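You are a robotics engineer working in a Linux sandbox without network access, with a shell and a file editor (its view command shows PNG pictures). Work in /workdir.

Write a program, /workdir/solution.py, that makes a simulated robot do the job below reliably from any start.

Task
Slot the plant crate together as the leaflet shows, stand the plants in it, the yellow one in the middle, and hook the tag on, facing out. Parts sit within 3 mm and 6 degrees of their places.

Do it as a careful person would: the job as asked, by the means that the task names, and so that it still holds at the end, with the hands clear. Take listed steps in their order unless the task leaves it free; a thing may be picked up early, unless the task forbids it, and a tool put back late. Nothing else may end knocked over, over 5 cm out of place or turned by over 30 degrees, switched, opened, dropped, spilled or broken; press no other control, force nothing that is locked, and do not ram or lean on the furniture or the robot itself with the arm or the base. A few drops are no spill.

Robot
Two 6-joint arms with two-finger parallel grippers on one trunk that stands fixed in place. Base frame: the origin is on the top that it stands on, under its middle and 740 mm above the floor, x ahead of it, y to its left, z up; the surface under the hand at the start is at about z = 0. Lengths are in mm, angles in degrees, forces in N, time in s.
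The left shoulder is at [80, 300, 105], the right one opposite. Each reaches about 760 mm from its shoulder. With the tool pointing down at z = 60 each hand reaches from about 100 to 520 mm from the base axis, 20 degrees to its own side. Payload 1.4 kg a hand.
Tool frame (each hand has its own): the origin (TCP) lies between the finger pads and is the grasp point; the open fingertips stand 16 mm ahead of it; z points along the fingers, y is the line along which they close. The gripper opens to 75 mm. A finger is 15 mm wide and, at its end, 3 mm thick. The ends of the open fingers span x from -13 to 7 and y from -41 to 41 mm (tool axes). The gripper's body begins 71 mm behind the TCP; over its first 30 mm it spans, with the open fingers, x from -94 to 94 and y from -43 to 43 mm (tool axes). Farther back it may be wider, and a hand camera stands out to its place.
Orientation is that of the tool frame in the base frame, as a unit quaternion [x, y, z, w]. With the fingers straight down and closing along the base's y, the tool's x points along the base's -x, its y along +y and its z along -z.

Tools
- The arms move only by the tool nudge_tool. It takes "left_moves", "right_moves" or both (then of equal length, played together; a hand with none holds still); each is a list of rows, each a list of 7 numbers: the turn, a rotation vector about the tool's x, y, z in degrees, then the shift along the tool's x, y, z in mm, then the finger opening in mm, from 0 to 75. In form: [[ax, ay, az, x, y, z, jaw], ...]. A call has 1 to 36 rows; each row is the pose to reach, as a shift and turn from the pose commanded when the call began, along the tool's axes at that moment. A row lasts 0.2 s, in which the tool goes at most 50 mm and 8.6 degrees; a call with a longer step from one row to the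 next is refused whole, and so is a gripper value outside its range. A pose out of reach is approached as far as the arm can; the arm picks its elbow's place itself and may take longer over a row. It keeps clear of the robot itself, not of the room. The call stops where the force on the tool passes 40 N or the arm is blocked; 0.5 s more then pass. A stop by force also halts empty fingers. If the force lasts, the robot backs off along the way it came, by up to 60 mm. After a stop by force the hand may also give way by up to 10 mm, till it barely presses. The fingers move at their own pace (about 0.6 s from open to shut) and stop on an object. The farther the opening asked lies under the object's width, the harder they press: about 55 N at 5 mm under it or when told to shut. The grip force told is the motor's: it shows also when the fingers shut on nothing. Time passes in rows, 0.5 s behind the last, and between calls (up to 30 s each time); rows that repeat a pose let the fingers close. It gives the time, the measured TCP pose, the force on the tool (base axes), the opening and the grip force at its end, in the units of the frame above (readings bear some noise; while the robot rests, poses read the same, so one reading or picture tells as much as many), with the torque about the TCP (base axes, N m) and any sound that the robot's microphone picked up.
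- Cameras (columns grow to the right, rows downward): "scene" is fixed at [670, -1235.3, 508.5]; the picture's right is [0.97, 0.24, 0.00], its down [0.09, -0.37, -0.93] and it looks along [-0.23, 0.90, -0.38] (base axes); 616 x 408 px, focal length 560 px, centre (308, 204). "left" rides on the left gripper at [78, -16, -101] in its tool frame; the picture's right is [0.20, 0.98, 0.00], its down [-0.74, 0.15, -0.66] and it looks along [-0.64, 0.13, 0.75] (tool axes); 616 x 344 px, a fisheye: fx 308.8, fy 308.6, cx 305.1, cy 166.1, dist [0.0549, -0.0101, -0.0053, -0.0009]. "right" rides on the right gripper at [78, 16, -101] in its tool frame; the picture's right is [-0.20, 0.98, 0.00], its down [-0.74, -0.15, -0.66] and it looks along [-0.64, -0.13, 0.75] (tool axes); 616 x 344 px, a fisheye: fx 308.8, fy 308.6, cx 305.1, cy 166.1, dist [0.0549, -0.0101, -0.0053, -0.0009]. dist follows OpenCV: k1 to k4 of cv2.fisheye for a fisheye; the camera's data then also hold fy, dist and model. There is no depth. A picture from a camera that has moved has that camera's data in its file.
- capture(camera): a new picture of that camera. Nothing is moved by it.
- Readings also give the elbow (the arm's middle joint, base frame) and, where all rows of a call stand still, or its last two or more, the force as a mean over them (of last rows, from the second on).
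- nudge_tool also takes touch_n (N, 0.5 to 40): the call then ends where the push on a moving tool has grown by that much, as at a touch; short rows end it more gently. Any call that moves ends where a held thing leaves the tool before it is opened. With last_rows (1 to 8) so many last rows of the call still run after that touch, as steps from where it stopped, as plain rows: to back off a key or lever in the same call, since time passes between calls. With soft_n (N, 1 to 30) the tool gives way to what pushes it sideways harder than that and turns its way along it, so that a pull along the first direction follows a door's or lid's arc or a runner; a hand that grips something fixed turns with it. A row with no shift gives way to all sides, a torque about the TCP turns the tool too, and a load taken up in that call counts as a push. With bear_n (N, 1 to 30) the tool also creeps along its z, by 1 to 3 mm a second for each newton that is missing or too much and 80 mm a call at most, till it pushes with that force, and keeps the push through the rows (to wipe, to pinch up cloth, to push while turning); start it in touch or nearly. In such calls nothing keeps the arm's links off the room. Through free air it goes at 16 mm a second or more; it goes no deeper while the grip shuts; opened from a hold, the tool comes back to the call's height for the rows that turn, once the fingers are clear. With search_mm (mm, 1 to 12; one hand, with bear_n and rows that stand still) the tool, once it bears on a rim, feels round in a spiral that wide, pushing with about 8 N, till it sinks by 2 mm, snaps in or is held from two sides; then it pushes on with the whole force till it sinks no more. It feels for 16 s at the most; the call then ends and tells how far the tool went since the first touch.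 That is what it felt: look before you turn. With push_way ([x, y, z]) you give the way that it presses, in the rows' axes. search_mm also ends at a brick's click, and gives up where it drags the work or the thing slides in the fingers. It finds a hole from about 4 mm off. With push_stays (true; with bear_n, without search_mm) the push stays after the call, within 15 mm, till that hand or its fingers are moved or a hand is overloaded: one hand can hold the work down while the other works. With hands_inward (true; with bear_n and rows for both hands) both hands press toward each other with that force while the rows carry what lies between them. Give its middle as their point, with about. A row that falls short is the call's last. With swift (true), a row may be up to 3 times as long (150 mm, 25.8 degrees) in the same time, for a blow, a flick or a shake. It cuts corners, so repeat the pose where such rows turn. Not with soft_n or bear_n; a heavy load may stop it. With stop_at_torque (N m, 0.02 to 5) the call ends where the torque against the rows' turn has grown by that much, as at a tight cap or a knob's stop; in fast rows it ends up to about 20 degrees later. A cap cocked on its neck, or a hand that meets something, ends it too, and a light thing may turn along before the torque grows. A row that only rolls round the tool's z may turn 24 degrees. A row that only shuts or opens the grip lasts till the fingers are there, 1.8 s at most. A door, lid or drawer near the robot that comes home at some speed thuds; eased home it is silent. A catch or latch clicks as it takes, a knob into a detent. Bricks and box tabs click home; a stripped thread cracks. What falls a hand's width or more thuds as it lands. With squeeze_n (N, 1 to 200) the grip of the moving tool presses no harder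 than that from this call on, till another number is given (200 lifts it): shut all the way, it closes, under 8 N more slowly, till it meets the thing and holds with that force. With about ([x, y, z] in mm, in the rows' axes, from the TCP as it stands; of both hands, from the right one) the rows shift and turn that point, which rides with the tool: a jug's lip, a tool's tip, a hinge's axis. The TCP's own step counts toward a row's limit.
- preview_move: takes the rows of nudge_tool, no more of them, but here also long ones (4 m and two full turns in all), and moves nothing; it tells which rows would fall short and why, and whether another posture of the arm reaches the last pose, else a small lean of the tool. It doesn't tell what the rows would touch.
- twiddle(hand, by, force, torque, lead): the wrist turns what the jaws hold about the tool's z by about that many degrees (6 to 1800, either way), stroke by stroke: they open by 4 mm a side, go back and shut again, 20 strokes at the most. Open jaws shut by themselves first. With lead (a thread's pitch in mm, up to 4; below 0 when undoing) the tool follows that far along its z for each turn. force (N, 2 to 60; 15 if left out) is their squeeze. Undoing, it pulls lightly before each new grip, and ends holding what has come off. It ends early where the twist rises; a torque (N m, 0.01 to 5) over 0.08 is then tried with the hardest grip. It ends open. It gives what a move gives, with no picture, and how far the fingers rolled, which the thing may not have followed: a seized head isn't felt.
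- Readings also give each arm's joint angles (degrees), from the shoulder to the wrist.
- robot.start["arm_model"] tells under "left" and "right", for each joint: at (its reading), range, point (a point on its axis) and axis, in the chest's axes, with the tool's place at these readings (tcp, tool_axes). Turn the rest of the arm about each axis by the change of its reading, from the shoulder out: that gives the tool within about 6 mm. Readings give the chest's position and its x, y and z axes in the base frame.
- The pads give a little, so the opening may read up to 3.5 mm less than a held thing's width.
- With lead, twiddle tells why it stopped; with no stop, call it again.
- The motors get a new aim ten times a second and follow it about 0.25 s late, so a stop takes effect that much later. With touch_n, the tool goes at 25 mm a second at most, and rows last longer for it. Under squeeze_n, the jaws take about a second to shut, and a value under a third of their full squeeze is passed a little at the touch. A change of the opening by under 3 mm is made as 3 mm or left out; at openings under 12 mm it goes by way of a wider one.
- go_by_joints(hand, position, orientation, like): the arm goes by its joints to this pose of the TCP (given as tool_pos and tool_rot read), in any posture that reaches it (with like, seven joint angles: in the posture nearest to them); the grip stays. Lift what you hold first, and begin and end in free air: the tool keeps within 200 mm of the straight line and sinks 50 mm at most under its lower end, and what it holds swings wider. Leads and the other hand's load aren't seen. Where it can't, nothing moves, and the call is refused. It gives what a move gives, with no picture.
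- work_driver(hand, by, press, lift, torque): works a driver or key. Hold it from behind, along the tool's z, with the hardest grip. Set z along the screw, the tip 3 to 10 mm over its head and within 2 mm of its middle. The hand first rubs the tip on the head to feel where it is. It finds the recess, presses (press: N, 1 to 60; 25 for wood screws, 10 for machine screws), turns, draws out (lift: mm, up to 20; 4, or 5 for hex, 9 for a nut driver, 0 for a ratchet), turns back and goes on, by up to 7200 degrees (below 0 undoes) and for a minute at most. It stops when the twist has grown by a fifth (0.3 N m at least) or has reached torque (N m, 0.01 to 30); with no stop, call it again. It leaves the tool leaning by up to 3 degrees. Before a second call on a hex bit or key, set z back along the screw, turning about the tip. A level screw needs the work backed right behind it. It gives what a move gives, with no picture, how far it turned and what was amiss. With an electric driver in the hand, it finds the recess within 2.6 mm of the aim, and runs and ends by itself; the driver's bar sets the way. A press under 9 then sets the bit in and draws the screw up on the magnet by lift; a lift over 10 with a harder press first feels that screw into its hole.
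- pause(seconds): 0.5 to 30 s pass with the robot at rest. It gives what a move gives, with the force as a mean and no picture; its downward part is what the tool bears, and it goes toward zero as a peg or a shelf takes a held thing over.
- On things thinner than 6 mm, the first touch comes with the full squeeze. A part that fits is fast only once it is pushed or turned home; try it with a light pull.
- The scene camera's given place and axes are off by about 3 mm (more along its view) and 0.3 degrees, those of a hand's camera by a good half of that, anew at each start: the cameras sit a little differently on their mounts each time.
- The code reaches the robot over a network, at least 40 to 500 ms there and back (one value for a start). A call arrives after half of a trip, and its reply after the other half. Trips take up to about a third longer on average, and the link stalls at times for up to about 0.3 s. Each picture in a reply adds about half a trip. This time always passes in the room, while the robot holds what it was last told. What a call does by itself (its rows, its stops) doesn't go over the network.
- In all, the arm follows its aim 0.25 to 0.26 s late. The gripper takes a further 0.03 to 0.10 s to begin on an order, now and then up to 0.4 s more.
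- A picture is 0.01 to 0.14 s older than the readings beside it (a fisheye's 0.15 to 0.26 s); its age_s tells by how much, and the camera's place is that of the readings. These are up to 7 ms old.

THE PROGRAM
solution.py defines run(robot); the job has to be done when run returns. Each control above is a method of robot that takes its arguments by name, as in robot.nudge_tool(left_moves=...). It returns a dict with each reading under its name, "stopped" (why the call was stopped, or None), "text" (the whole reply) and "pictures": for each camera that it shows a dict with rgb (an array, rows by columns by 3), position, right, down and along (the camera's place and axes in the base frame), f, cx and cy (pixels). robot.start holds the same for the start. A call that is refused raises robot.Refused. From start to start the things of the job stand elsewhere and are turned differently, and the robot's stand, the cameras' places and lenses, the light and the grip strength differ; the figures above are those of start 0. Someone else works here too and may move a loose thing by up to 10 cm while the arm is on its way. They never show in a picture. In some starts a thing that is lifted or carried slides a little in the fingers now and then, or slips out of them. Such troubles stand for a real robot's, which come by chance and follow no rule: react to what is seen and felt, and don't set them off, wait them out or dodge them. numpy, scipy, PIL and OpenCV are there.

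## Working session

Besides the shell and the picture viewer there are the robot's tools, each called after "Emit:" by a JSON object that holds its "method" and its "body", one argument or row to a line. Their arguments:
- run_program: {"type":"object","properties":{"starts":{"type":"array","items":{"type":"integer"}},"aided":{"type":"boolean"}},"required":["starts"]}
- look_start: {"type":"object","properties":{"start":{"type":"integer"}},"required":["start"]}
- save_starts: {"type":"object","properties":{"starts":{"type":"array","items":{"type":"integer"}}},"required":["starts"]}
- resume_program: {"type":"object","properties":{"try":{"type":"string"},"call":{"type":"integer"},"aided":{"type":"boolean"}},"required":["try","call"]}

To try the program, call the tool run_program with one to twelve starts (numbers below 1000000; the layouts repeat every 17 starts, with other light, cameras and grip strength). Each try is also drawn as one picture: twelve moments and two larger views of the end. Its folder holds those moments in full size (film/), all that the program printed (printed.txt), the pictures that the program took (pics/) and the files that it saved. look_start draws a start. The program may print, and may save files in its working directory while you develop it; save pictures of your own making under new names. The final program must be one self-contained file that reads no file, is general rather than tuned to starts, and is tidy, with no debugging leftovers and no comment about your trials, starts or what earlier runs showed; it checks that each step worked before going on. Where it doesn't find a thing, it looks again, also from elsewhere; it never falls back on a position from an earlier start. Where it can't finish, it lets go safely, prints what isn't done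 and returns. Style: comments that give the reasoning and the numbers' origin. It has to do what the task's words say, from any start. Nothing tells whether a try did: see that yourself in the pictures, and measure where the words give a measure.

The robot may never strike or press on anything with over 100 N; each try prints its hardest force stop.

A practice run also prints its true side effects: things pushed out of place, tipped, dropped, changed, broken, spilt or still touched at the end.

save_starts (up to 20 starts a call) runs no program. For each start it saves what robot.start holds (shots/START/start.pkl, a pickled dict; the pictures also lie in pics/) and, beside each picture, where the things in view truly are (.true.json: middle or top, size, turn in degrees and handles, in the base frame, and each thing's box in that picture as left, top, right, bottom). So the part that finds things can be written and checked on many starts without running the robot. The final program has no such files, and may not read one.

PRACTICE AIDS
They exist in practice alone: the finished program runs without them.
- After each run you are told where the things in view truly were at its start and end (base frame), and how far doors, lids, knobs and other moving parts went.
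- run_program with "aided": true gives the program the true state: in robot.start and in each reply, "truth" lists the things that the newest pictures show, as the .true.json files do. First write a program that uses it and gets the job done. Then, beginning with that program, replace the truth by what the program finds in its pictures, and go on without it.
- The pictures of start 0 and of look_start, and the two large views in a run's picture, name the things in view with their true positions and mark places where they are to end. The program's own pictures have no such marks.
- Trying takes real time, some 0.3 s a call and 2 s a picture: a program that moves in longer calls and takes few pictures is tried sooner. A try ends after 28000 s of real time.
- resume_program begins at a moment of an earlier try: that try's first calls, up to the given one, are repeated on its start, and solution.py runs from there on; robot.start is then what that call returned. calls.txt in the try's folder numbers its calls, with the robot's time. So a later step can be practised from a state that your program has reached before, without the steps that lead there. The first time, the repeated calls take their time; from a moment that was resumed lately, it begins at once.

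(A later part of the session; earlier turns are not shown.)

```bash
cd /workdir; sed -n 1,420p src/e_job.py
```

```text
# ---------------------------------------------------------------- the job

CRAMPED = 35.  # the cost of a pose in which the hand has 2 mm of air on two sides
HOPELESS = 4 * CRAMPED
GLIMPSE = 25  # edge samples that will do where a place is already known closely
SEATED = (1, 1, 1, 1, 1, 2.5)  # how far a piece that went home may be from its place


class Seat:
    """A place in the crate, and the piece that has been fitted there."""

    def __init__(self, kind, at, after=(), blossom=None):
        self.kind, self.at, self.after, self.blossom, self.piece = kind, at, after, blossom, None
        self.hover = 80 - at[2, 3] if kind is POT else kind.rims[0] + 7  # a pot has to pass the posts

    def home(self):
        """Where the piece belongs on the floor, given how the pieces that bear it really stand."""
        if self.kind in (LONG, END):
            a, b = (seat.piece.at for seat in self.after)
            ends = []
            for post, other in (a, b), (b, a):
                bottoms = apply(post, [(5.9, GROOVE_OFFSET, POST_HEIGHT), (GROOVE_OFFSET, 5.9, POST_HEIGHT)])
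                ends.append(bottoms[norm(bottoms - other[:3, 3], axis=1).argmin()])
            dx, dy, _ = ends[0] - ends[1]
            return flat(*np.mean(ends, 0)[:2], np.degrees(np.arctan2(dy, dx)), FLOOR_TOP)
        if self.kind is TAG:
            top = apply(self.after[0].piece.at, [(0, 0, SLAT_HEIGHT)])[0]
            return flat(0, top[1], 0, top[2])
        return self.at


def crate_seats():
    """In the leaflet's order; the crate's front is its -y side."""
    posts = [Seat(POST, flat(x, y, yaw, FLOOR_TOP)) for x, y, yaw in MORTISES]
    longs = [Seat(LONG, flat(0, y, 0, FLOOR_TOP), after) for y, after in ((47.5, posts[::2]), (-47.5, posts[1::2]))]
    ends = [Seat(END, flat(x, 0, 90, FLOOR_TOP), after) for x, after in ((114.5, posts[:2]), (-114.5, posts[2:]))]
    # The near hole is the tightest for the hand, so it gets the nearest plant, which is held most steeply.
    pots = [Seat(POT, flat(x, 0, 0, POT_HOLE_BOTTOM), blossom=pink if x else yellow) for x in POT_HOLES]
    return posts + longs + ends + pots + [Seat(TAG, flat(0, -47.5, 0, FLOOR_TOP + SLAT_HEIGHT), longs[1:])]


class Job:
    # Survey rings: radius, height and tilt of the hand.  The first shows nearly all within reach.
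    RINGS = (250, 180, 13), (180, 150, 0), (330, 200, 22)

    def __init__(self, robot):
        def pieces(kind, places):
            return [Piece(kind.shape, at, kind) for at in places]

        kit = [('crate floor', [Piece(floor_shape())]),
               ('timber board', [Piece(rack_shape())] + pieces(POST, POST_SOCKETS)
                + pieces(LONG, LONG_HOLDERS) + pieces(END, END_HOLDERS)),
               ('plant board', [Piece(tray_shape())] + pieces(TAG, [TAG_ON_STAND]))]
        kit += [(name + ' plant', pieces(POT, [np.eye(4)])) for name in ('pink', 'yellow', 'other pink')]
        kit += [('loose part', []) for _ in POST_SOCKETS]
        self.things = [Thing(name, slice(Belief.THINGS + 3 * i, Belief.THINGS + 3 * i + 3), parts)
                       for i, (name, parts) in enumerate(kit)]
        (self.floor, self.rack, self.tray), self.plants, self.spares = self.things[:3], self.things[3:6], self.things[6:]
        self.blossom = {plant.pieces[0]: b for plant, b in zip(self.plants, (pink, yellow, pink))}
        self.seats = crate_seats()
        self.hand = Hand(robot, len(self.things))
        self.arm, self.belief = self.hand.arm, self.hand.belief
        self.held = self.grip = self.goal = None  # the piece in the fingers, how it is held, and its seat
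        self.gripped = 0.  # the opening at which it was taken
        self.origin = None  # the thing that it stood on, and its place there
        self.lost = None  # a piece that has fallen, the point where that was noticed, and its origin
        self.rng = np.random.default_rng(0)

    # ------------------------------------------------------------ the map

    def bodies(self):
        return [(p, self.belief.place(t) @ p.at) for t in self.things if t.known for p in t.pieces]

    def space(self, *without):
        return Space(self.hand, self.bodies(), without)

    def in_the_way(self, camera, pieces):
        """All else that may hide the pieces, in that camera's frame."""
        bodies = self.bodies() + ([(self.held, self.belief.tool() @ self.belief.in_hand())] if self.held else [])
        return [(p.shape, inv(camera) @ T) for p, T in bodies if p not in pieces]

    def hand_skin(self, opening):
        if not self.held:
            return skin(opening)
        load = self.held.shape.skin()
        return skin(self.grip.width, np.c_[apply(self.belief.in_hand(), load[:, :3]), load[:, 3]])

    # ------------------------------------------------------------ moving

    def aimed(self):
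        return self.arm.forward(self.hand.command + self.belief.offset)

    def route(self, start, end, opening, ground=0.):
        return self.space().route(start, end, self.hand_skin(opening), self.rng, ground)

    def travel(self, T, opening=None):
        """Up to cruising height and over to the point of it that is nearest to T."""
        hand = self.hand
        opening = hand.jaw if opening is None else opening
        space, points = self.space(), self.hand_skin(max(opening, hand.jaw))
        first, last = (hand.joints(space.above(P, points)) for P in (self.aimed(), T))
        if norm(first - hand.command) > .5:
            hand.play(hand.rows(self.route(hand.command, first, hand.jaw), 20))
        hand.play(hand.rows(self.route(first, last, opening, CRUISE - 18)), None if self.held else opening)

    def move(self, T):
        self.hand.play(self.hand.rows(self.route(self.hand.command, self.hand.joints(T), self.hand.jaw), 20))

    def approach(self, T, away):
        """From cruising height, or from near by, to T along the line from T + away."""
        start = self.hand.joints(shifted(T, away))
        self.hand.ease(T, away, self.route(self.hand.command, start, self.hand.jaw)[:-1])

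    # ------------------------------------------------------------ looking

    def match(self, view, pieces, where, least, doubts):
        """Whether the picture shows the pieces at where(x), or None if too little of them is in view.

        Each of the doubts lets more of the state give way.  They are tried in turn till the
        outline fits well, and a bolder one has to fit clearly better to be believed.
        """
        belief, best = self.belief, None
        others = self.in_the_way(belief.camera(), pieces)
        for rank, doubt in enumerate(doubts):
            for slot, spread in doubt:
                belief.loosen(slot, spread)
            prior = belief.expect(where)
            match = track(view, pieces, prior[0], prior[2], others, self.rng)
            if match.seen < least and not rank:
                return None
            score = match.share - .07 * rank
            if match.seen >= least and self.credible(view, match, pieces[0], others) and (not best or score > best[0]):
                best = score, belief.P.copy(), prior, match
            if best and best[0] > .8 - .07 * rank:
                break
        if best:
            _, belief.P, prior, match = best
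            belief.update(*prior, match)
            for piece, at in zip(pieces, match.places):
                piece.at = at
        return bool(best)

    def credible(self, view, match, piece, others):
        if piece.kind is POT and piece is not self.held:  # the pots are all alike
            if (blooms(view, match.T, self.blossom[piece]) is False
                    or any(shape is POT.shape and norm((T - match.T)[:3, 3]) < 40 for shape, T in others)):
                return False
        # A board that is off by one socket still has over half of its many edges in place.
        return match.share > (.68 if match.seen > 300 else .58) and match.surprise < 35

    def see(self, view, thing, least=None):
        """A loose thing creeps when it is touched; at second thought, it or the arm's errors have jumped."""
        doubts = [[(thing.slot, (.5, .5, .15))], [(thing.slot, (4, 4, 1.2)), (Belief.OFFSET, (0, *5 * [.4]))]]
        return self.match(view, thing.pieces, lambda x: self.belief.place(thing, x), least or thing.ample, doubts)

    def see_held(self, view):
        """The pads fix a flat part sideways, but between them it can slide and swing."""
        rock = .5 if self.held.kind is POT else .03
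        doubts = [[(Belief.GRIP, spread)] for spread in (
            (.5, rock / 2, .5, rock, .5, rock), (3, .1, 3, .7, 4, .5), (6, .1, 9, .7, 15, .5))]
        return self.match(view, [self.held], lambda x: self.belief.tool(x) @ self.belief.in_hand(x), GLIMPSE, doubts)

    def look(self):
        view = self.hand.look()
        if self.held:
            if not self.holds():
                raise Retry('a %s has slipped' % self.held.kind.name)
            self.see_held(view)
        return view

    def look_at(self, point):
        """A picture that has the point just over the fingertips, taken from well above the work."""
        ways = np.array(list(itertools.product(range(0, 45, 5), range(230, 500, 30))))
        poses = np.array([aim(point, self.arm.bearing(point), tilt) @ pose(position=-far * SIGHT - CAMERA[:3, 3])
                          for tilt, far in ways])
        opening = self.hand.jaw if self.held else 75
        points = self.hand_skin(opening)
        cost = (self.space().cost(poses, points) + ways @ (.1, .1)
                + np.maximum(CRUISE + 25 - lowest(poses, points), 0))
        self.travel(poses[cost.argmin()], opening)
        return self.look()

    def observe(self, thing):
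        """Take a picture and bring the held part and the thing up to date."""
        view = self.look()
        if self.see(view, thing, GLIMPSE) is False:
            raise Moved(thing)
        return view

    def inspect(self, thing, piece):
        """Look over the thing before reaching in: from near by, the camera sees little of it."""
        view = self.look_at((self.belief.place(thing) @ piece.at)[:3, 3] * (1, 1, 0) + 30 * UP)
        if not self.see(view, thing, GLIMPSE if thing in self.spares else None):
            raise Moved(thing)
        self.see_neighbours(view, thing)
        return view

    def see_neighbours(self, view, thing):
        """What the hand has to pass on its way to the thing."""
        if thing in self.spares:
            neighbours = self.rack, self.floor, self.tray
        else:
            neighbours = () if thing in (self.rack, self.floor) else (self.tray, *self.plants)
        for other in neighbours:
            if other.pieces and other is not thing:
                self.see(view, other)

    def refit(self, view, piece, spread, thing=None):
        """Measure how one piece sits in the crate: whether it was found, or None if it hardly shows."""
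        camera = self.belief.camera()
        frame = inv(camera) @ self.belief.place(thing or self.floor)
        match = track(view, [Piece(piece.shape)], frame @ piece.at, np.diag(np.square(spread)),
                      self.in_the_way(camera, [piece]), self.rng)
        if match.seen >= 20 and match.share >= .55:
            piece.at = inv(frame) @ match.T
            return True
        if piece.kind is POT:  # the slats hide the pot, but not its flowers
            return blooms(view, frame @ piece.at, self.blossom[piece])
        return None if match.seen < 30 else False

    def find_grooves(self, view, thing, post):
        """A post that has been on its side may be a quarter turn off on the map."""
        camera = self.belief.camera()
        frame, others = inv(camera) @ self.belief.place(thing), self.in_the_way(camera, [post])
        post.settle(max((post.at @ yaw for yaw in yaws(90)), key=lambda at: track(
            view, [Piece(post.shape)], frame @ at, np.eye(6), others, self.rng).evidence))

    def sweep(self, ring, bearings):
        """Pictures from along a ring round the arm's base, with the joint readings of each."""
        radius, height, tilt = ring
        poses = [aim(self.arm.around(b, radius, height), b, tilt) for b in bearings]
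        self.travel(poses[0], 75)
        shots = []
        for T in poses:
            self.hand.play(self.hand.rows([self.hand.joints(T)]))
            shots.append((self.hand.look(), self.belief.q))
        return shots

    def cameras(self, shots):
        mount = CAMERA @ twist(self.belief.x[Belief.MOUNT])
        return [(view, self.arm.forward(q + self.belief.offset) @ mount) for view, q in shots]

    def locate(self, thing, shots, centre, reach):
        """Search the pictures for the thing, and put it on the map if its outline fits somewhere."""
        shots = self.cameras(shots)
        plan, best = Plan(shots, centre, reach), (0, None, None)
        if thing in self.plants:
            taken = [T[:2, 3] for p, T in self.bodies() if p.kind is POT and p not in thing.pieces]
            guesses = [g for g in plan.plants(self.blossom[thing.pieces[0]])
                       if all(norm(g[:2] - t) > 45 for t in taken)][:3]
        else:
            guesses = plan.outlines(thing.pieces)
        spread = np.diag(np.square([12, 12, 2, .6, .6, 2]))
        for guess in guesses:
            z = self.ground_at(guess[:2]) if thing in self.plants else 0.
            place = flat(*guess, z)
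            sights = [(view, camera, inv(camera) @ place, self.in_the_way(camera, thing.pieces))
                      for view, camera in shots]
            sights.sort(key=lambda s: -Samples(s[0], posed(thing.pieces, s[2]), s[3]).weight.sum() / norm(s[2][:3, 3]))
            for view, camera, expected, others in sights[:2]:
                match = track(view, thing.pieces, expected, spread, others, self.rng)
                if match.seen > thing.ample and match.share > max(.6, best[0]):
                    best = match.share, camera @ match.T, z
        if best[0]:
            _, T, thing.z = best
            yaw = yaw_of(T)
            if thing is self.floor:  # the same both ways round: its front is the side the kit is laid out to
                front = yaw_of(self.belief.place(self.floor if thing.known else self.rack))
                if len(thing.pieces) < 12:
                    yaw = front + (yaw - front + 90) % 180 - 90
            # At this low angle, a degree of doubt in the camera's pitch is 3 % of the distance.
            out = (T[:3, 3] - self.arm.base) * (1, 1, 0)
            self.belief.reset(thing.slot, (*T[:2, 3], yaw), (.015 * norm(out), .015 * norm(out), 2))
            self.belief.P[thing.slot, thing.slot] += np.outer(.03 * out, .03 * out)
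            thing.known = True
        return bool(best[0])

    def locate_lying(self, thing, shots, centre, reach):
        """The same for a part that has fallen over: every way of lying is tried on each patch of its colour."""
        piece = thing.pieces[0]
        fallen, bare, shots = FALLEN[piece.kind], [Piece(piece.shape)], self.cameras(shots)
        parts = [(p.shape, T) for p, T in self.bodies() if p.kind and p is not piece]
        plan = Plan([(view.without([(s, inv(camera) @ T) for s, T in parts]), camera) for view, camera in shots],
                    centre, reach)
        ways = [shifted(way, (BOARD_TOP - lowest(way, piece.shape.skin())) * UP) for way in fallen.attitudes]

        def clearness(shot, T):
            view, camera = shot
            samples = Samples(view, [(piece.shape, inv(camera) @ T)], self.in_the_way(camera, [piece]))
            return samples.weight.sum() / norm((camera - T)[:3, 3])

        def fitted(shot, T, spread):
            view, camera = shot
            match = track(view, bare, inv(camera) @ T, spread, self.in_the_way(camera, [piece]), self.rng)
            return match, camera @ match.T

        for patch in plan.patches(fallen.colour, fallen.patch):
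            if self.space(piece).beyond(patch[:3, 3]) > 25:  # the leaflet shows such parts too
                continue
            shots.sort(key=lambda shot: -clearness(shot, patch @ ways[-1]))
            fits = [fitted(shots[0], patch @ way, np.diag(np.square([7, 7, 7, 9, 9, 8]))) for way in ways]
            fits.sort(key=lambda f: -f[0].evidence)
            # A second picture, from elsewhere, settles the distance and throws out chance matches.
            pairs = [(match, *fitted(shots[1], T, match.covariance + np.diag(np.square([2, 2, 2, 1, 1, 1]))))
                     for match, T in fits[:5]]
            first, second, T = max(pairs, key=lambda p: p[0].evidence + p[1].evidence)
            if min(first.share, second.share) > .72 and min(first.seen, second.seen) > 30:
                self.enter(thing, piece, T)
                return True
        return False

    def enter(self, thing, piece, T):
        """Put a part that is on its own on the map."""
        self.belief.reset(thing.slot, (*T[:2, 3], 0), (4, 4, 2))
        thing.z, thing.known, thing.pieces = T[2, 3], True, [piece]
        piece.settle(pose(T[:3, :3]))

    def ground_at(self, xy):
        local = np.abs(inv(self.belief.place(self.tray)) @ (*xy, 0, 1))
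        return BOARD_TOP if self.tray.known and local[0] < 120 and local[1] < 150 else 0.

    def survey(self):
        bearings = np.arange(-60, 61, 15.)
        shots = self.sweep(self.RINGS[0], bearings)
        for ring in self.RINGS[1:]:
            bearings = bearings[::-1]
            shots += self.sweep(ring, bearings)
            if not self.rack.known:
                level_camera(self.belief, shots)
            for thing in self.rack, self.floor, self.tray, *self.plants:
                if not thing.known and (thing is self.rack or self.rack.known):
                    self.locate(thing, shots, self.arm.around(0, 350, 0), 520)
            if all(thing.known for thing in self.things if thing.pieces):
                return
        raise GiveUp('not found: ' + ', '.join(t.name for t in self.things if t.pieces and not t.known))

    def find_again(self, thing):
        """It may have been moved, or have fallen over: look from above, then from farther and farther round."""
        centre = self.belief.place(thing)[:3, 3] * (1, 1, 0)
        view = self.look_at(centre + 30 * UP)
        self.belief.loosen(thing.slot, (6, 6, 2))
        if thing in self.spares:  # it may have rolled or tipped, which following it would not show
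            self.see_neighbours(view, thing)
        elif self.see(view, thing):
            return
        if thing is self.floor and self.match(view, thing.pieces[:1], lambda x: self.belief.place(thing, x), 60, [[]]):
            for piece in thing.pieces[1:]:  # the floor has stayed, so something on it may not have
                self.confirm(view, piece)
        shots, piece = [(view, self.belief.q)], thing.pieces[0]

        def found(reach):
            if piece.kind is POT:
                piece.settle(np.eye(4))
            return (thing not in self.spares and self.locate(thing, shots, centre, reach)
                    or piece.kind in FALLEN and self.locate_lying(thing, shots, centre, reach))

        bearing = self.arm.bearing(centre)
        for side in -1, 1:
            shots.append((self.look_at(centre + turn([0, 0, bearing]) @ (-50, 70 * side, 30)), self.belief.q))
        if found(200):
            return
        rings = sorted(self.RINGS, key=lambda ring: abs(ring[0] + 120 - norm(centre - self.arm.base)))
        for ring, span in zip(rings, (15, 30, 60)):
            shots += self.sweep(ring, np.unique(np.clip(bearing + np.arange(-span, span + 1, 15), -75, 65)))
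            if found(320 + 3 * span):
                return
        raise GiveUp('the %s cannot be found' % thing.name)

    # ------------------------------------------------------------ choosing grasps

    def rate(self, grip, place, grasps, space, opening, lift, lean=0.):
        """Cost of each grasp on a part at that place, and the turn of the part that gives it."""
        rolls = np.unique([-lean, 0, lean])
        turns = np.array([T @ pose(turn([roll, 0, 0])) for T in grip.turns for roll in rolls])
        T = backed(place @ turns[:, None] @ grasps, grip.brush)
        cost = (space.cost(T, skin(opening)) + .5 * space.cost(backed(T, grip.run_in), skin(opening))
                + .5 * space.cost(shifted(T, lift), skin(grip.width)) + np.tile(abs(rolls), len(grip.turns))[:, None])
        return cost.min(0), turns[cost.argmin(0)]

    def rate_seat(self, seat, grasps):
        grip = seat.kind.grip
        return self.rate(grip, self.belief.place(self.floor) @ seat.home(), grasps, self.space(),
                         grip.release, (seat.hover + 16) * UP)

    def rate_take(self, thing, piece, grip, space):
        lean = 0. if thing is self.floor and not piece.lies else grip.lean
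        cost, turns = self.rate(grip, self.belief.place(thing) @ piece.at, grip.grasps, space, grip.opening,
                                self.way_out(thing, piece), lean)
        return cost + grip.costs, turns

    def way_out(self, thing, piece):
        """Up out of the holder; where that is free, also inward, as the arm reaches higher there."""
        kind, place = piece.kind, self.belief.place(thing) @ piece.at
        if thing is self.floor and not piece.lies:
            return (kind.rims[0] + 12) * UP
        inward = unit((self.arm.base - place[:3, 3]) * (1, 1, 0))
        free = {POT: 12 * inward, TAG: 22 * (inward @ place[:3, 0]) * place[:3, 0]}
        return kind.lift * UP + free.get(kind, 0)

    def open_seats(self, kind, piece=None):
        return [s for s in self.seats if s.kind is kind and not s.piece and all(a.piece for a in s.after)
                and (piece is None or s.blossom is self.blossom.get(piece))]

    def sources(self, kind):
        """The pieces still to be fitted, each with the thing it is on, nearest first."""
        fitted = [s.piece for s in self.seats]
        return sorted(((t, p) for t in self.things for p in t.of(kind) if p not in fitted),
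                      key=lambda s: norm((self.belief.place(s[0]) @ s[1].at)[:3, 3] - self.arm.base))

    def choose(self, kind):
        """The next piece, with the thing it is on, its grip, its turn, its grasp and its seat, if it can go there."""
        sources, takes, cleared = [], [], self.space(*(piece for _, piece in self.sources(kind)))
        for thing, piece in self.sources(kind):
            grip = FALLEN[kind].direct if piece.lies else kind.grip
            take = self.rate_take(thing, piece, grip, self.space(piece))
            if take[0].min() < HOPELESS or not (piece.lies or thing in self.spares):
                sources.append((thing, piece, grip))
                takes.append(take)
                continue
```

```bash
cd /workdir; sed -n 421,830p src/e_job.py
```

```text
            rescue = FALLEN[kind].rescue
            cost, turns = self.rate_take(thing, piece, rescue, self.space(piece))
            if cost.min() < HOPELESS:
                return thing, piece, rescue, turns[cost.argmin()], rescue.grasps[cost.argmin()], None
            # Go on with the others only if that frees it; else they might be fitted on top of it.
            if min(self.rate_take(thing, piece, way, cleared)[0].min() for way in (grip, rescue)) > HOPELESS:
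                sources = []
                break
        if not sources:
            raise GiveUp('the fingers cannot get at a fallen %s' % kind.name)
        seats = self.open_seats(kind)
        puts = {grip: np.array([self.rate_seat(seat, grip.grasps)[0] for seat in seats])
                for grip in {grip for _, _, grip in sources}}

        def pick(i, j, cost):
            best = cost.argmin()
            return (*sources[i], takes[i][1][best], sources[i][2].grasps[best], seats[j])

        if kind is POT:
            # One that is too far for a grasp that also suits the crate is taken anyhow, and set down nearer.
            for j, i in itertools.product(range(len(seats)), range(len(sources))):
                cost = takes[i][0] + np.minimum(puts[POT.grip][j], 2 * CRAMPED)
                if seats[j].blossom is self.blossom[sources[i][1]] and cost.min() < HOPELESS:
                    return pick(i, j, cost)
            raise GiveUp('no plant is within reach')
        # Each of the others must keep a seat that it can be taken to once its neighbours are gone.
        # One that is out of its holder goes first, as it is easily knocked over.
        later = np.minimum([(self.rate_take(*source, cleared)[0] + puts[source[2]]).min(1) for source in sources], 1000)
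        now = [take[0] + puts[grip] - HOPELESS * (thing is not self.rack)
               for (thing, _, grip), take in zip(sources, takes)]
        total, i, j = min((now[i][j].min() + later[range(len(sources)), order].sum() - later[i, j], i, j)
                          for order in itertools.permutations(range(len(seats)), len(sources))
                          for i, j in enumerate(order))
        if np.isinf(total):
            raise GiveUp('no grasp takes a %s to its place' % kind.name)
        return pick(i, j, now[i][j])

    # ------------------------------------------------------------ taking and putting

    def holds(self):
        return abs(self.hand.width - self.gripped) < 3

    def take(self, thing, piece, grip, turned, grasp):
        kind, hand, belief = piece.kind, self.hand, self.belief

        def target():
            return belief.place(thing) @ piece.at @ turned @ grasp

        self.travel(backed(target(), grip.run_in), grip.opening)
        if kind in (POT, TAG):  # small and far away: from cruising height the camera would see little of them
            self.move(backed(target(), grip.run_in))
        before = target()
        self.observe(thing)
        if norm((target() - before)[:3, 3]) > 30:
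            raise Retry('the %s is not where it seemed' % thing.name)
        lift = self.way_out(thing, piece)
        self.move(backed(target(), grip.run_in))
        hand.straight(target(), 5)
        self.observe(thing)
        if norm((target() - belief.tool())[:3, 3]) > 12:
            hand.balk(target(), 'the hand is not at the %s' % kind.name)
        # Shutting shakes the joints free of their friction, and the arm then settles on its command.
        hand.straight(target())
        hand.set_jaw(0, squeeze_n=grip.squeeze)
        hand.set_jaw(0)
        if abs(hand.width - grip.width + 1) > 3.5:  # the pads give by about a millimetre
            hand.set_jaw(grip.opening)
            hand.slide(-grip.run_in * belief.tool()[:3, 2])
            hand.shunned.append(target())
            raise Moved(thing)
        # The pads square the part up; along them it sits as far off as the hand was.
        miss = untwist(inv(target()) @ belief.tool())
        belief.grasp, self.held, self.grip, self.gripped = inv(grasp), piece, grip, hand.width
        belief.reset(Belief.GRIP, (-miss[0], 0, -miss[2], 0, -miss[4], 0), (1.5, .15, 1.5, .25, 1, .25))
        self.origin = thing, piece.rest
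        thing.pieces.remove(piece)
        piece.settle(np.eye(4))
        belief.loosen(thing.slot, (2, 2, .5))
        hand.slide(lift)
        self.look()

    def let_go(self):
        """Open and draw back; the held part has to be on the map by now."""
        self.held = None
        self.hand.relax()
        self.hand.set_jaw(self.grip.release, squeeze_n=200)
        self.hand.slide(-self.grip.run_in * self.belief.tool()[:3, 2])

    def put(self):
        piece, kind = self.held, self.held.kind
        seats = self.open_seats(kind, piece)
        if not seats or not self.goal and kind not in (LONG, END):
            return self.set_down()
        self.inspect(self.floor, self.floor.pieces[0])
        if not self.goal:
            return self.perch()
        grasp = inv(self.belief.in_hand())[None]
        seat, cost, turns = min(((seat, *self.rate_seat(seat, grasp)) for seat in seats),
                                key=lambda r: r[1][0] - 20 * (r[0] is self.goal))
        if kind is POT and cost[0] > CRAMPED and (grasp[0, 2, 2] > -.8 or np.isinf(cost[0])):
            return self.set_down()
        if np.isinf(cost[0]):
            raise GiveUp('the %s cannot be brought to its place' % kind.name)
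        height = self.insert(seat, turns[0])
        seat.piece = piece
        piece.settle(seat.home() @ turns[0])
        self.floor.pieces.append(piece)
        self.let_go()
        if not self.refit(self.observe(self.floor), piece, SEATED) or height > 2.5:
            self.confirm(self.inspect(self.floor, piece), piece, height > 2.5 and kind is not POT)

    def confirm(self, view, piece, doubtful=False):
        """A piece of the crate that is seen out of its place has to be taken again."""
        if not doubtful and self.refit(view, piece, SEATED) is not False:
            return
        found = self.refit(view, piece, (3, 3, 15, 4, 4, 6))
        error = untwist(inv(piece.rest) @ piece.at)
        if found and norm(error[:3]) < 3 and norm(error[3:]) < 6:  # the task's tolerances
            return
        for seat in self.seats:
            if seat.piece is piece:
                seat.piece = None
        piece.settle(piece.at)
        if not found:
            self.floor.pieces.remove(piece)
            self.lost = piece, (self.belief.place(self.floor) @ piece.at)[:3, 3], (self.floor, piece.at)
        raise Retry('a %s is not in its place' % piece.kind.name)

    def insert(self, seat, turned):
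        """Peck at the rim, lightly, till the part goes in; then press it home.

        Sliding about on the rim would only rock the posts.  So after each miss the hand
        rises, corrects what the picture showed, and comes down again.
        """
        kind, hand, belief = seat.kind, self.hand, self.belief
        foot = flat(z=kind.foot)

        def tool_for(x, y, yaw, height):
            return belief.place(self.floor) @ seat.home() @ turned @ flat(x, y, yaw, height) @ inv(belief.in_hand())

        def measure():
            """x, y, yaw and height of the part's foot against its home."""
            self.observe(self.floor)
            E = inv(belief.place(self.floor) @ seat.home() @ turned @ foot) @ belief.tool() @ belief.in_hand() @ foot
            return np.array([E[0, 3], E[1, 3], yaw_of(E), E[2, 3]])

        def margin(error):
            """Positive where the part would go in."""
            across = np.abs(error[..., 1]) + kind.play[2] * np.abs(np.radians(error[..., 2]))
            return np.minimum(kind.play[0] - np.abs(error[..., 0]), kind.play[1] - across)

        # What the camera may have got wrong, weighted by how well it explains the misses so far.
        # A fifth of the guesses are far out, for when an outline has caught a wrong edge.
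        biases = self.rng.normal(size=(750, 3)) * kind.doubt * np.repeat((1, 3), (600, 150))[:, None]
        odds = np.ones(len(biases))

        def chances(error):
            return np.clip(.5 + margin(error[..., None, :3] + biases), 0, 1)

        def descend(error):
            for rim in kind.rims:
                hand.slide(-(error[3] - rim + 6) * UP, 2)
                error = measure()
                if error[3] > rim - 3:
                    break
            return error

        entry, hover = kind.rims[0], seat.hover
        self.travel(tool_for(0, 0, 0, hover + 14))
        measure()
        for _ in range(3):
            self.approach(tool_for(0, 0, 0, hover), 14 * UP)
            error = measure()
            hand.learn(belief.tool())
            if kind is not POT or margin(error) > -2.5:
                break
        wish, patience = np.zeros(3), 0
        for count in range(24):
            hand.ease(tool_for(*wish, entry + 3.5), (hover - entry + 7) * UP)
            before = measure()
            hand.learn(belief.tool(), max(1 / (count + 1.4), .35))  # a running mean
            patience += 1
            if chances(before) @ odds < (.8 - .1 * patience) * (chances(wish) @ odds):
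                continue
            error = descend(before)
            if error[3] < kind.rims[-1] - 3:
                break
            odds *= 1 - .85 * chances(before)
            wish, patience = -biases[(chances(-biases) @ odds).argmax()], 0
        else:
            raise Retry('the %s does not go in' % kind.name)
        # The arm gives about 0.6 N for each mm that the command lies beyond the seat.  Where it is
        # blocked it slides off sideways, so the push ends there: the part drops the last bit by itself.
        for beyond in (2,) if kind is POT else (3, 6, 6, 6):
            hand.slide(-(error[3] + beyond) * UP, 6)
            error = measure()
            if error[3] < 1.5 or norm(error[:2]) > 4:
                break
        if error[3] > 8:
            raise Retry('the %s does not go home' % kind.name)
        return max(error[3], 0)

    def spot(self, T, space, air):
        """The held part's pose T let down to the ground, if that is even there and it has that much air."""
        load = self.held.shape.skin()
        grounds = {self.ground_at(point[:2]) for point in apply(T, load[:, :3])}
        place = shifted(T, (max(grounds) - lowest(T, load)) * UP)
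        if len(grounds) == 1 and space.gaps(shifted(place, 25 * UP), load).min() > air:
            return place

    def free_place(self, attitude, radii, sides):
        """The best free place for the held part in that attitude, turned by one of sides from the arm's bearing."""
        kind, grip, space, grasp = self.held.kind, self.grip, self.space(), inv(self.belief.in_hand())
        # The table is only sure to be there between the arm's base and the kit.
        right = min(map(self.arm.bearing, apply(self.belief.place(self.tray), self.tray.pieces[0].shape.points)))
        best = HOPELESS, None
        for bearing, radius, side in itertools.product(np.arange(right - 8, 20, 8), radii, sides):
            place = self.spot(flat(*self.arm.around(bearing, radius, 0)[:2], bearing + side) @ attitude, space, 22)
            if place is None:
                continue
            cost, turns = self.rate(grip, place, grasp[None], space, grip.opening, 30 * UP)
            cost = cost[0] + norm(place[:3, 3] - self.belief.tool()[:3, 3]) / 50
            if attitude[2, 2] < .7 and cost < best[0]:
                again = FALLEN[kind].rescue
                cost += self.rate(again, place, again.grasps[again.costs < DETOUR], space, again.opening, 30 * UP)[0].min()
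            if cost < best[0]:
                best = cost, place @ turns[0]
        return best[1]

    def set_down(self):
        """Stand the held part on a free spot, where it can be taken again from above.

        If it is held too flat for that, lay it crosswise near the base: there the wrist leans far both ways.
        """
        kind, belief, grasp = self.held.kind, self.belief, inv(self.belief.in_hand())
        upright = flat(yaw=np.degrees(np.arctan2(grasp[0, 1], grasp[1, 1])))  # the fingers close along y
        options = [(upright, range(330, 500, 30), (0,)), (upright, (240, 280, 320), (-90, 90))]
        if kind in FALLEN:
            lying = LAID if kind in (LONG, END) else pose(turn([0, -90 * np.sign(grasp[2, 0]), 0])) @ upright
            options.append((lying, (240, 280, 320, 360), (-90, -60, 60, 90)))
        for option in options:
            place = self.free_place(*option)
            if place is not None:
                break
        else:
            raise GiveUp('there is no room to set the %s down' % kind.name)
        self.travel(shifted(place, 25 * UP) @ grasp)
        self.see(self.look(), self.tray)
        self.approach(shifted(place, -5 * UP) @ inv(belief.in_hand()), 30 * UP)
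        self.release(place)

    def perch(self):
        """Lay a slat that is held by its edges on top of a post: there the fingers can get under it."""
        belief, piece, faces = self.belief, self.held, FALLEN[self.held.kind].direct
        floor, space, grasp = belief.place(self.floor), self.space(), inv(belief.in_hand())[None]
        onward = np.min([self.rate_seat(seat, faces.grasps)[0] for seat in self.open_seats(piece.kind)], 0)
        options = []
        for post, yaw in itertools.product(self.floor.of(POST), yaws(15)):
            at = post.at @ yaw @ flat(y=-6, z=POST_HEIGHT + 3) @ LAID  # its middle stays 6 mm inside the post's top
            cost, turns = self.rate(self.grip, floor @ at, grasp, space, self.grip.release, 30 * UP)
            again = self.rate(faces, floor @ at, faces.grasps, space, faces.opening, 25 * UP, faces.lean)[0]
            options.append((cost[0] + (again + faces.costs + onward).min(), at, turns[0]))
        cost, at, turned = min(options, key=lambda option: option[0])
        if cost > HOPELESS:
            raise GiveUp('there is no room to take the %s by its faces' % piece.kind.name)

        def tool_for(height):
            return shifted(belief.place(self.floor) @ at @ turned, height * UP) @ inv(belief.in_hand())

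        self.travel(tool_for(25))
        self.observe(self.floor)
        self.approach(tool_for(5), 20 * UP)
        self.observe(self.floor)
        self.hand.learn(belief.tool())
        self.approach(tool_for(-3), 20 * UP)
        piece.settle(at)
        self.floor.pieces.append(piece)
        self.let_go()
        self.confirm(self.inspect(self.floor, piece), piece)
        piece.settle(piece.at)

    def vacant(self, piece):
        return next(t for t in (self.plants if piece.kind is POT else self.spares) if not t.pieces)

    def release(self, place):
        """Let go of the held part, which stays by itself about at that place."""
        T = self.belief.tool() @ self.belief.in_hand()
        self.enter(self.vacant(self.held), self.held, pose(place[:3, :3], (*T[:2, 3], place[2, 3])))
        self.let_go()

    def save_plant(self):
        """The pot has slid down and hangs by its flowers: stand it up, right here if there is room."""
        belief = self.belief
        belief.grasp = inv(belief.tool()) @ shifted(belief.tool() @ belief.in_hand(), -22 * UP)
        belief.reset(Belief.GRIP, 0, (6, 2, 6, 3, 6, 3))
        self.gripped = self.hand.width
        self.look()
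        T = belief.tool() @ belief.in_hand()
        place = self.spot(flat(*T[:2, 3], yaw_of(T)), self.space(), 4)
        if place is None:
            return self.set_down()
        self.hand.slide((place[2, 3] - T[2, 3] - 2) * UP, 4)
        self.release(place)

    def recover(self):
        """Put the lost piece back on the map: it may have dropped into its holder again."""
        piece, point, (thing, at) = self.lost
        piece.settle(at)
        if thing.pieces and piece.kind is not POT:
            view = self.look_at((self.belief.place(thing) @ at)[:3, 3] * (1, 1, 0) + 30 * UP)
            if not self.see(view, thing):
                raise Moved(thing)
            if self.refit(view, piece, (8, 1, .5, 2, .5, 1), thing):
                piece.settle(at @ flat(x=(inv(at) @ piece.at)[0, 3]))
                thing.pieces.append(piece)
                self.lost = None
                return
        if piece.kind not in FALLEN:
            raise GiveUp('the %s has fallen where it cannot be taken by its hook' % piece.kind.name)
        thing, self.lost = self.vacant(piece), None
        self.enter(thing, piece, flat(*point[:2], 0, self.ground_at(point[:2])))
        raise Moved(thing)

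    def withdraw(self):
        """Out of whatever the hand is in, the way it came."""
        T = self.belief.tool()
        if self.held:
            self.hand.set_jaw(0)  # if the part has slipped, the fingers may still be closing
        if self.held and not self.holds():
            if self.held.kind is POT and self.hand.width > 25:
                return self.save_plant()
            self.lost, self.held = (self.held, (T @ self.belief.in_hand())[:3, 3], self.origin), None
        low = lowest(T, self.hand_skin(self.hand.jaw)[-len(self.held.shape.skin()) if self.held else 0:])
        if low < 80:
            self.hand.relax()
            self.hand.slide((85 - low) * UP if self.held else -45 * T[:3, 2])

    # ------------------------------------------------------------ the whole

    def step(self):
        """Fit the next part in the leaflet's order."""
        kind = self.held.kind if self.held else next(seat.kind for seat in self.seats if not seat.piece)
        if not self.held:
            sources = self.sources(kind)
            for thing, piece in sources:
                if thing in self.spares:
                    view = self.inspect(thing, piece)
                    if kind is POST:
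                        self.find_grooves(view, thing, piece)
            if kind in (POT, TAG):
                self.inspect(*sources[0])
            *pick, self.goal = self.choose(kind)
            self.take(*pick)
        self.put()

    def do(self):
        self.survey()
        attempts, missing = collections.Counter(), None
        while True:
            done = sum(bool(seat.piece) for seat in self.seats)
            attempts[done] += 1
            if attempts[done] > 14:
                raise GiveUp('too many attempts at one part')
            try:
                if missing:
                    self.find_again(missing)
                    missing = None
                if self.lost:
                    self.recover()
                if done == len(self.seats):
                    view = self.inspect(self.floor, self.floor.pieces[0])
                    for seat in self.seats:
                        self.confirm(view, seat.piece)
                    return
                self.step()
            except Retry as why:
                print('Trying again:', why)
                missing = why.thing if isinstance(why, Moved) else missing
                with contextlib.suppress(Retry):  # then the way up to cruising height has to do
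                    self.withdraw()

    def leave(self):
        """Set down what is still held, and take the hand away from the work."""
        with contextlib.suppress(Retry, GiveUp):
            if self.held:
                self.withdraw()
            if self.held:
                self.set_down()
        with contextlib.suppress(Retry):
            self.travel(aim(self.arm.around(-30, 250, 180), -30, 13), self.hand.jaw if self.held else 75)


def run(robot):
    job = Job(robot)
    try:
        job.do()
        print('The crate is built, planted and tagged.')
    except (GiveUp, Retry) as why:
        left = [seat.kind.name for seat in job.seats if not seat.piece]
        print('Stopped: %s.  Not done: %s.' % (why, ', '.join(left) or 'the last check'))
    job.leave()
```

```bash
cd /workdir; cat dev/harness.py; cat dev/ov.py; cat dev/inject.py; cat dev/wrapper.py dev/wrapper_inject.py; cat dev/show.py
```

```text
import sys,pickle,time,traceback,numpy as np,zlib
sys.path.insert(0,'/workdir/dev')
import crate as C
np.set_printoptions(precision=1,suppress=True,linewidth=220)
class Rec:
    def __init__(s,robot): s.r=robot; s.start=robot.start; s.log=[('start',{},robot.start)]; s.Refused=robot.Refused; s.t=0
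    def __getattr__(s,n):
        def f(**k):
            r=getattr(s.r,n)(**k); s.log.append((n,k,r)); s.t=r.get('time',s.t); return r
        return f
class Play:
    class Refused(Exception): pass
    def __init__(s,log): s.all=log; s.start=log[0][2]; s.log=log[:1]; s.t=0
    def __getattr__(s,n):
        def f(**k):
            if len(s.log)>=len(s.all): raise EOFError
            e=s.all[len(s.log)]; assert e[0]==n,(len(s.log),n,e[0]); s.log.append(e); s.t=e[2].get('time',s.t); return e[2]
        return f
R=None; J=None
OUT=sys.stdout
def P(*a): print('[%d]'%(len(R.log)-1),*a,file=OUT,flush=True)
def say(*a):
    P('SAY',*a)
    if OUT is not sys.stdout: print(*a)

def wrap(cls,name,after=None,before=None):
    f=getattr(cls,name)
    def g(s,*a,**k):
        if before: before(s,*a,**k)
        r=f(s,*a,**k)
        if after: after(s,r,*a,**k)
        return r
    setattr(cls,name,g)
last={}; OV=[]
_track=C.track
def track(view,pieces,expected,spread,others,rng):
    m=_track(view,pieces,expected,spread,others,rng); last.update(m=m,view=view,jump=C.untwist(C.inv(expected)@m.T),spread=spread); OV.append((len(R.log)-1,m.samples.pixels.astype(np.float32),m.found.copy(),m.share)); return m

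def ms():
    m=last['m']; j=last['jump']; return 'n%d %.2f d%.0f'%(m.seen,m.share,j@C.inv(last['spread'])@j)
import io
STATES={}
SHARED=lambda:[C.POST,C.LONG,C.END,C.POT,C.TAG]+[k.shape for k in (C.POST,C.LONG,C.END,C.POT,C.TAG)]+[k.grip for k in (C.POST,C.LONG,C.END,C.POT,C.TAG)]+[f.rescue for f in C.FALLEN.values()]+[C.FALLEN[k].direct for k in (C.LONG,C.END)]
class Pk(pickle.Pickler):
    def persistent_id(s,o):
        if o is R: return -1
        if isinstance(o,(C.Kind,C.Shape,C.Grip)):
            for i,k in enumerate(SHARED()):
                if o is k: return i
class Uk(pickle.Unpickler):
    def persistent_load(s,i): return R if i==-1 else SHARED()[i]
def snap(tag=None):
    f=io.BytesIO(); Pk(f).dump(J); STATES[len(R.log)-1 if tag is None else tag]=zlib.compress(f.getvalue())
def state(d,n):
    S=pickle.load(open('/workdir/runs/%s/states.pkl'%d,'rb'))
    if n not in S: print(list(S))
    J=Uk(io.BytesIO(zlib.decompress(S[n]))).load()
    if not hasattr(J,'lost'): J.lost=J.fallen and (*J.fallen,J.origin); J.grip=J.held and J.held.kind.grip
    return J
def hook():
    C.track=track; C.print=say
    _b=C.blooms
    def blooms(v,T,b):
        r=_b(v,T,b); pts=np.array(list(C.itertools.product(range(-15,16,5),range(-15,16,5),(75,85)))); ro,co,sh=v.cells(v.project(C.apply(T,pts)))
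        if r is not None: P('    blooms',b.__name__,'%.2f'%b(*v.image[ro,co][sh].T).mean(),r)
        return r
    C.blooms=blooms
    def init(s,r,*a):
        global J; J=s
    wrap(C.Job,'__init__',init)
    wrap(C.Job,'see',lambda s,r,v,t,*a:P('  see',t.name,ms(),s.belief.x[t.slot],'off',s.belief.offset,'' if r else 'FAIL %s'%r))
    wrap(C.Job,'see_held',lambda s,r,v:P('  held',ms(),s.belief.x[18:24],'mount',s.belief.x[12:15],'w',s.hand.width,'' if r else 'FAIL'))
    wrap(C.Job,'refit',lambda s,r,v,p,sp,*a:P('  refit',p.kind.name,ms(),C.untwist(p.at),'' if r else 'FAIL %s'%r))
    wrap(C.Job,'locate',lambda s,r,t,*a:P('locate',t.name,r,s.belief.x[t.slot],t.z,'off',s.belief.offset))
    def tilt(T): return 'tilt %.0f'%np.degrees(np.arccos(-T[2,2]))
    wrap(C.Job,'take',before=lambda s,t,p,gr,y,g:P('TAKE',p.kind.name,t.name,p.at[:2,3],'heading %.0f'%C.yaw_of(p.at@y@g@np.diag([-1.,1,-1,1])),tilt(g),'t',R.t,'cpu %.0f'%time.process_time()))
    wrap(C.Job,'insert',before=lambda s,seat,y:P('INSERT',seat.kind.name,seat.at[:2,3],'turn %.0f'%C.yaw_of(y)),after=lambda s,r,seat,y:P('HOME'))
    wrap(C.Job,'choose',before=lambda s,*a:snap())
    wrap(C.Job,'put',before=lambda s,*a:snap())
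    wrap(C.Job,'find_again',before=lambda s,t:P('FIND',t.name))
    wrap(C.Job,'set_down',before=lambda s:P('STAGE'))
    wrap(C.Job,'perch',before=lambda s:P('PERCH'))
    wrap(C.Job,'locate_lying',lambda s,r,t,*a:P('locate_lying',r,s.belief.x[t.slot],t.z,C.untwist(t.pieces[0].at)))
    wrap(C.Hand,'learn',lambda s,r,*a:P('  lag',np.round(s.lag*10)))
    def prof(fr,ev,arg):
        if ev=='return' and fr.f_code.co_name=='measure' and arg is not None: P(' ERR',np.round(arg,2).tolist(),'F',R.log[-2][2].get('right_contact_force'))
        if ev=='return' and fr.f_code.co_name=='take' and 'miss' in fr.f_locals: P(' miss',fr.f_locals['miss'],'w',J.hand.width)
    sys.setprofile(prof)
def run(robot,live=True):
    global R,OUT
    if live: OUT=open('detail.txt','w')
    R=Rec(robot) if live else robot; hook()
    try: C.run(R)
    except EOFError: pass
    except Exception: say(traceback.format_exc())
    finally:
        sys.setprofile(None); P('end t',R.t,'cpu %.0f'%time.process_time())
        snap('end'); pickle.dump(STATES,open('states.pkl' if live else '/workdir/runs/%s/states.pkl'%sys.argv[1],'wb'))
        pickle.dump(OV,open('ov.pkl' if live else '/workdir/runs/%s/ov.pkl'%sys.argv[1],'wb'))
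        if live:
            import cv2
            for n,k,r in R.log:
                for p in r.get('pictures',{}).values(): p['rgb']=cv2.imencode('.png',np.ascontiguousarray(p['rgb']))[1]
            pickle.dump(R.log,open('log.pkl','wb'))
def load(d):
    import cv2
    L=pickle.load(open('/workdir/runs/%s/log.pkl'%d,'rb'))
    for n,k,r in L:
        for p in r.get('pictures',{}).values(): p['rgb']=cv2.imdecode(p['rgb'],1)
    return L
if __name__=='__main__':
  import harness; harness.run(harness.Play(load(sys.argv[1])[:int(sys.argv[2])+1 if len(sys.argv)>2 else None]),False)
# python3 dev/ov.py RUN out.png scale cols [crop=x0,y0,x1,y1] [raw] calls...
import sys,pickle,cv2,numpy as np,os
d,out,scale,cols=sys.argv[1],sys.argv[2],float(sys.argv[3]),int(sys.argv[4])
rest=sys.argv[5:]; crop=(0,0,616,344); raw='raw' in rest; both='both' in rest; gain=1
for a in rest:
    if a.startswith('crop='): crop=tuple(map(int,a[5:].split(',')))
    if a.startswith('gain='): gain=float(a[5:])
calls=[int(a) for a in rest if a.isdigit()]
L=pickle.load(open('/workdir/runs/%s/log.pkl'%d,'rb'))
f='/workdir/runs/%s/ov.pkl'%d
OV=pickle.load(open(f,'rb')) if os.path.exists(f) else []
ims=[]
for c in calls:
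  while L[c][0]!='capture': c+=1
  for mode in ((0,1) if both else (0,) if raw else (1,)):
    p=list(L[c][2]['pictures'].values())[0]
    im=cv2.imdecode(p['rgb'],1)[:,:,::-1][crop[1]:crop[3],crop[0]:crop[2]]
    im=(255*(im/255.)**(1/gain)).astype(np.uint8)
    im=np.ascontiguousarray(cv2.resize(im,None,fx=scale,fy=scale,interpolation=cv2.INTER_CUBIC))
    if mode:
      for n,px,found,share in OV:
        if n==c:
            for (x,y),ok in zip((px-crop[:2]+.5)*scale-.5,found): cv2.circle(im,(int(round(x)),int(round(y))),1 if scale>2.5 else 0,(0,255,0) if ok else (0,0,255),-1)
    cv2.putText(im,str(c),(3,14),0,.5,(255,255,255),1)
    ims.append(im)
while len(ims)%cols: ims.append(0*ims[0])
cv2.imwrite('/workdir/v/'+out,np.vstack([np.hstack(ims[i:i+cols]) for i in range(0,len(ims),cols)]))
"""practice only: go on from a saved state of an earlier try, with a made-up trouble.  Settings in dev/inject.json"""
import sys,json,pickle,time,traceback,numpy as np
sys.path.insert(0,'/workdir/dev')
import harness as H, crate as C
class Done(Exception): pass
class Slippy(H.Rec):
    """opens the fingers for a moment once the tool has risen so far with a part in it"""
    rises=(); z0=None
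    rise=property(lambda s:s.rises[0] if s.rises else None)
    def nudge_tool(s,**k):
        J=H.J; fake=False
        if not J.held: s.z0=None
        if s.rise is not None and J.held:
            if s.z0 is None: s.z0=J.arm.forward(J.hand.command)[2,3]
            rows=np.array(k['right_moves']); T=J.arm.forward(J.hand.command)
            z=C.apply(T,rows[:,3:6])[:,2]-s.z0
            if (z>s.rise).any():
                m=int((z>s.rise).argmax()); rows=np.vstack([rows,rows[-1:],rows[-1:],rows[-1:]])[:m+3]
                rows[m:m+2,6]=min(75,J.hand.width+14); k=dict(k,right_moves=rows.tolist()); H.P('slip at',s.rises.pop(0)); s.z0=None; fake=True
        r=s.r.nudge_tool(**k)
        if fake: r['stopped']='the held thing left the tool'; r['text']+=r['stopped']; H.P('INJECTED slip')
        s.log.append(('nudge_tool',k,r)); s.t=r['time']; return r
def run(robot):
    cfg=json.load(open('/workdir/dev/inject.json'))
    H.OUT=open('detail.txt','w'); H.R=R=Slippy(robot); H.hook()
    J=H.J=H.state(cfg['try'],cfg['call']); R.rises=cfg.get('rise',[])
    exec(cfg.get('code',''),dict(J=J,C=C,np=np,H=H,shift=lambda names,*d:shift(J,names,*d)))
    J.survey=lambda:None
    n0=sum(bool(s.piece) for s in J.seats); step=J.step
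    def limited():
        if sum(bool(s.piece) for s in J.seats)>=n0+cfg.get('parts',1): raise Done
        step()
    H.snap=(lambda snap:lambda *a:(J.__dict__.pop('survey',0),J.__dict__.pop('step',0),snap(*a),J.__dict__.update(step=limited)))(H.snap)
    J.step=limited
    try:
        try: J.do(); H.say('all done')
        except Done: H.say('parts done')
        except (C.GiveUp,C.Retry) as why: H.say('Stopped:',why)
        J.leave()
    except Exception: H.say(traceback.format_exc())
    finally:
        import cv2
        sys.setprofile(None); H.P('end t',R.t,'cpu %.0f'%time.process_time())
        H.snap('end'); pickle.dump(H.STATES,open('states.pkl','wb')); pickle.dump(H.OV,open('ov.pkl','wb'))
        for n,k,r in R.log:
            for p in r.get('pictures',{}).values(): p['rgb']=cv2.imencode('.png',np.ascontiguousarray(p['rgb']))[1]
        pickle.dump(R.log,open('log.pkl','wb'))
def shift(J,names,dx,dy,yaw):
    ts=[t for t in J.things if t.name in names]; c=J.belief.place(ts[0])
    M=C.flat(dx,dy)@c@C.flat(yaw=yaw)@C.inv(c)
    for t in ts:
        T=M@J.belief.place(t); J.belief.x[t.slot]=(*T[:2,3],C.yaw_of(T))
import sys; sys.path.insert(0,'/workdir/dev')
from harness import run
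import sys; sys.path.insert(0,'/workdir/dev')
from inject import run
import sys; sys.path.insert(0,'/workdir/dev')
import harness as H, numpy as np
L=H.load(sys.argv[1])
for i in range(int(sys.argv[2]),min(len(L),int(sys.argv[3])+1)):
    n,k,r=L[i]
    kk={a:(len(b) if a.endswith('moves') else b) for a,b in k.items()}
    last=np.round(k['right_moves'][-1],1).tolist() if 'right_moves' in k else ''
    print(i,n,kk,last,'->',r.get('time'),r.get('right_tool_pos'),'w',r.get('right_width'),'g',r.get('right_gripper_force'),'F',r.get('right_contact_force'),r.get('stopped'))
    if len(sys.argv)>4: print(r['text'])
```

```bash
cd /workdir; tail -40 runs/039_start53/detail.txt | cut -c1-220
```

```text
[352]   held n94 0.72 d0 [-2.  -0.   0.2  0.  -0.1 -0. ] mount [ 1.  -1.2 -2.7] w 50.7 
[352]   see crate floor n329 0.76 d1 [ 377.  -332.9  -28.8] off [-0.2 -0.3 -0.1 -0.6  1.  -0.8] 
[352] INSERT plant [0. 0.] turn 90
[354]   held n85 0.82 d1 [-2.1 -0.2  0.5  0.2 -0.1 -0.1] mount [ 1.  -1.2 -2.7] w 50.7 
[354]   see crate floor n188 0.88 d0 [ 376.9 -332.9  -28.9] off [-0.2 -0.1 -0.1 -0.4  0.8 -0.8] 
[354]  ERR [0.36, 1.25, -0.18, 82.6] F [-0.7, 1.6, -1.7]
[356]   held n97 0.88 d1 [-1.8 -0.3  0.4  0.3  0.3 -0.1] mount [ 1.  -1.2 -2.7] w 50.7 
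[356]   see crate floor n204 0.93 d1 [ 377.1 -332.4  -28.9] off [-0.2 -0.1 -0.2 -0.4  0.8 -0.8] 
[356]  ERR [-1.84, -3.73, -0.13, 72.22] F [-0.5, 0.6, 0.0]
[356]   lag [ 1.  0.  1.  3. -4. -2.]
[358]   held n1 0.00 d0 [-1.8 -0.3  0.3  0.3  0.3 -0.1] mount [ 1.  -1.2 -2.7] w 50.7 FAIL
[358]   see crate floor n235 0.97 d1 [ 377.  -332.7  -28.9] off [-0.2  0.1 -0.2 -0.5  0.7 -0.9] 
[358]  ERR [1.73, -0.19, 0.21, 15.2] F [0.6, -1.2, -0.1]
[358]   lag [-0.  0.  2.  2. -3. -1.]
[360]   held n0 0.00 d0 [-1.8 -0.3  0.4  0.3  0.3 -0.1] mount [ 1.  -1.2 -2.7] w 50.7 FAIL
[360]   see crate floor n271 0.97 d0 [ 376.9 -332.8  -28.8] off [-0.2  0.1 -0.2 -0.5  0.7 -0.9] 
[360]  ERR [1.88, 0.6, 0.18, 5.5] F [-3.3, 3.6, -1.1]
[362]   held n0 0.00 d0 [-1.8 -0.3  0.4  0.3  0.3 -0.1] mount [ 1.  -1.2 -2.7] w 50.7 FAIL
[362]   see crate floor n297 0.98 d0 [ 376.9 -333.1  -28.8] off [-0.2  0.1 -0.2 -0.5  0.7 -0.9] 
[362]  ERR [2.05, 0.57, 0.1, -0.07] F [0.4, -1.4, 1.3]
[362] HOME
[366]   see crate floor n370 0.95 d3 [ 377.4 -333.1  -28.8] off [-0.2  0.3 -0.2 -0.3  0.5 -1.6] 
[366]     blooms yellow 0.56 True
[366]   refit plant n0 0.00 d0 [ 0.  0.  8.  0.  0. 90.] 
[366] SAY Trying again: no way up to cruising height
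[367] SAY Trying again: no way up to cruising height
[368] SAY Trying again: no way up to cruising height
[369] SAY Trying again: no way up to cruising height
[370] SAY Trying again: no way up to cruising height
[371] SAY Trying again: no way up to cruising height
[372] SAY Trying again: no way up to cruising height
[373] SAY Trying again: no way up to cruising height
[374] SAY Trying again: no way up to cruising height
[375] SAY Trying again: no way up to cruising height
[376] SAY Trying again: no way up to cruising height
[377] SAY Trying again: no way up to cruising height
[378] SAY Trying again: no way up to cruising height
[379] SAY Trying again: no way up to cruising height
[380] SAY Stopped: too many attempts at one part.  Not done: tag.
[380] end t 784.8 cpu 152
```

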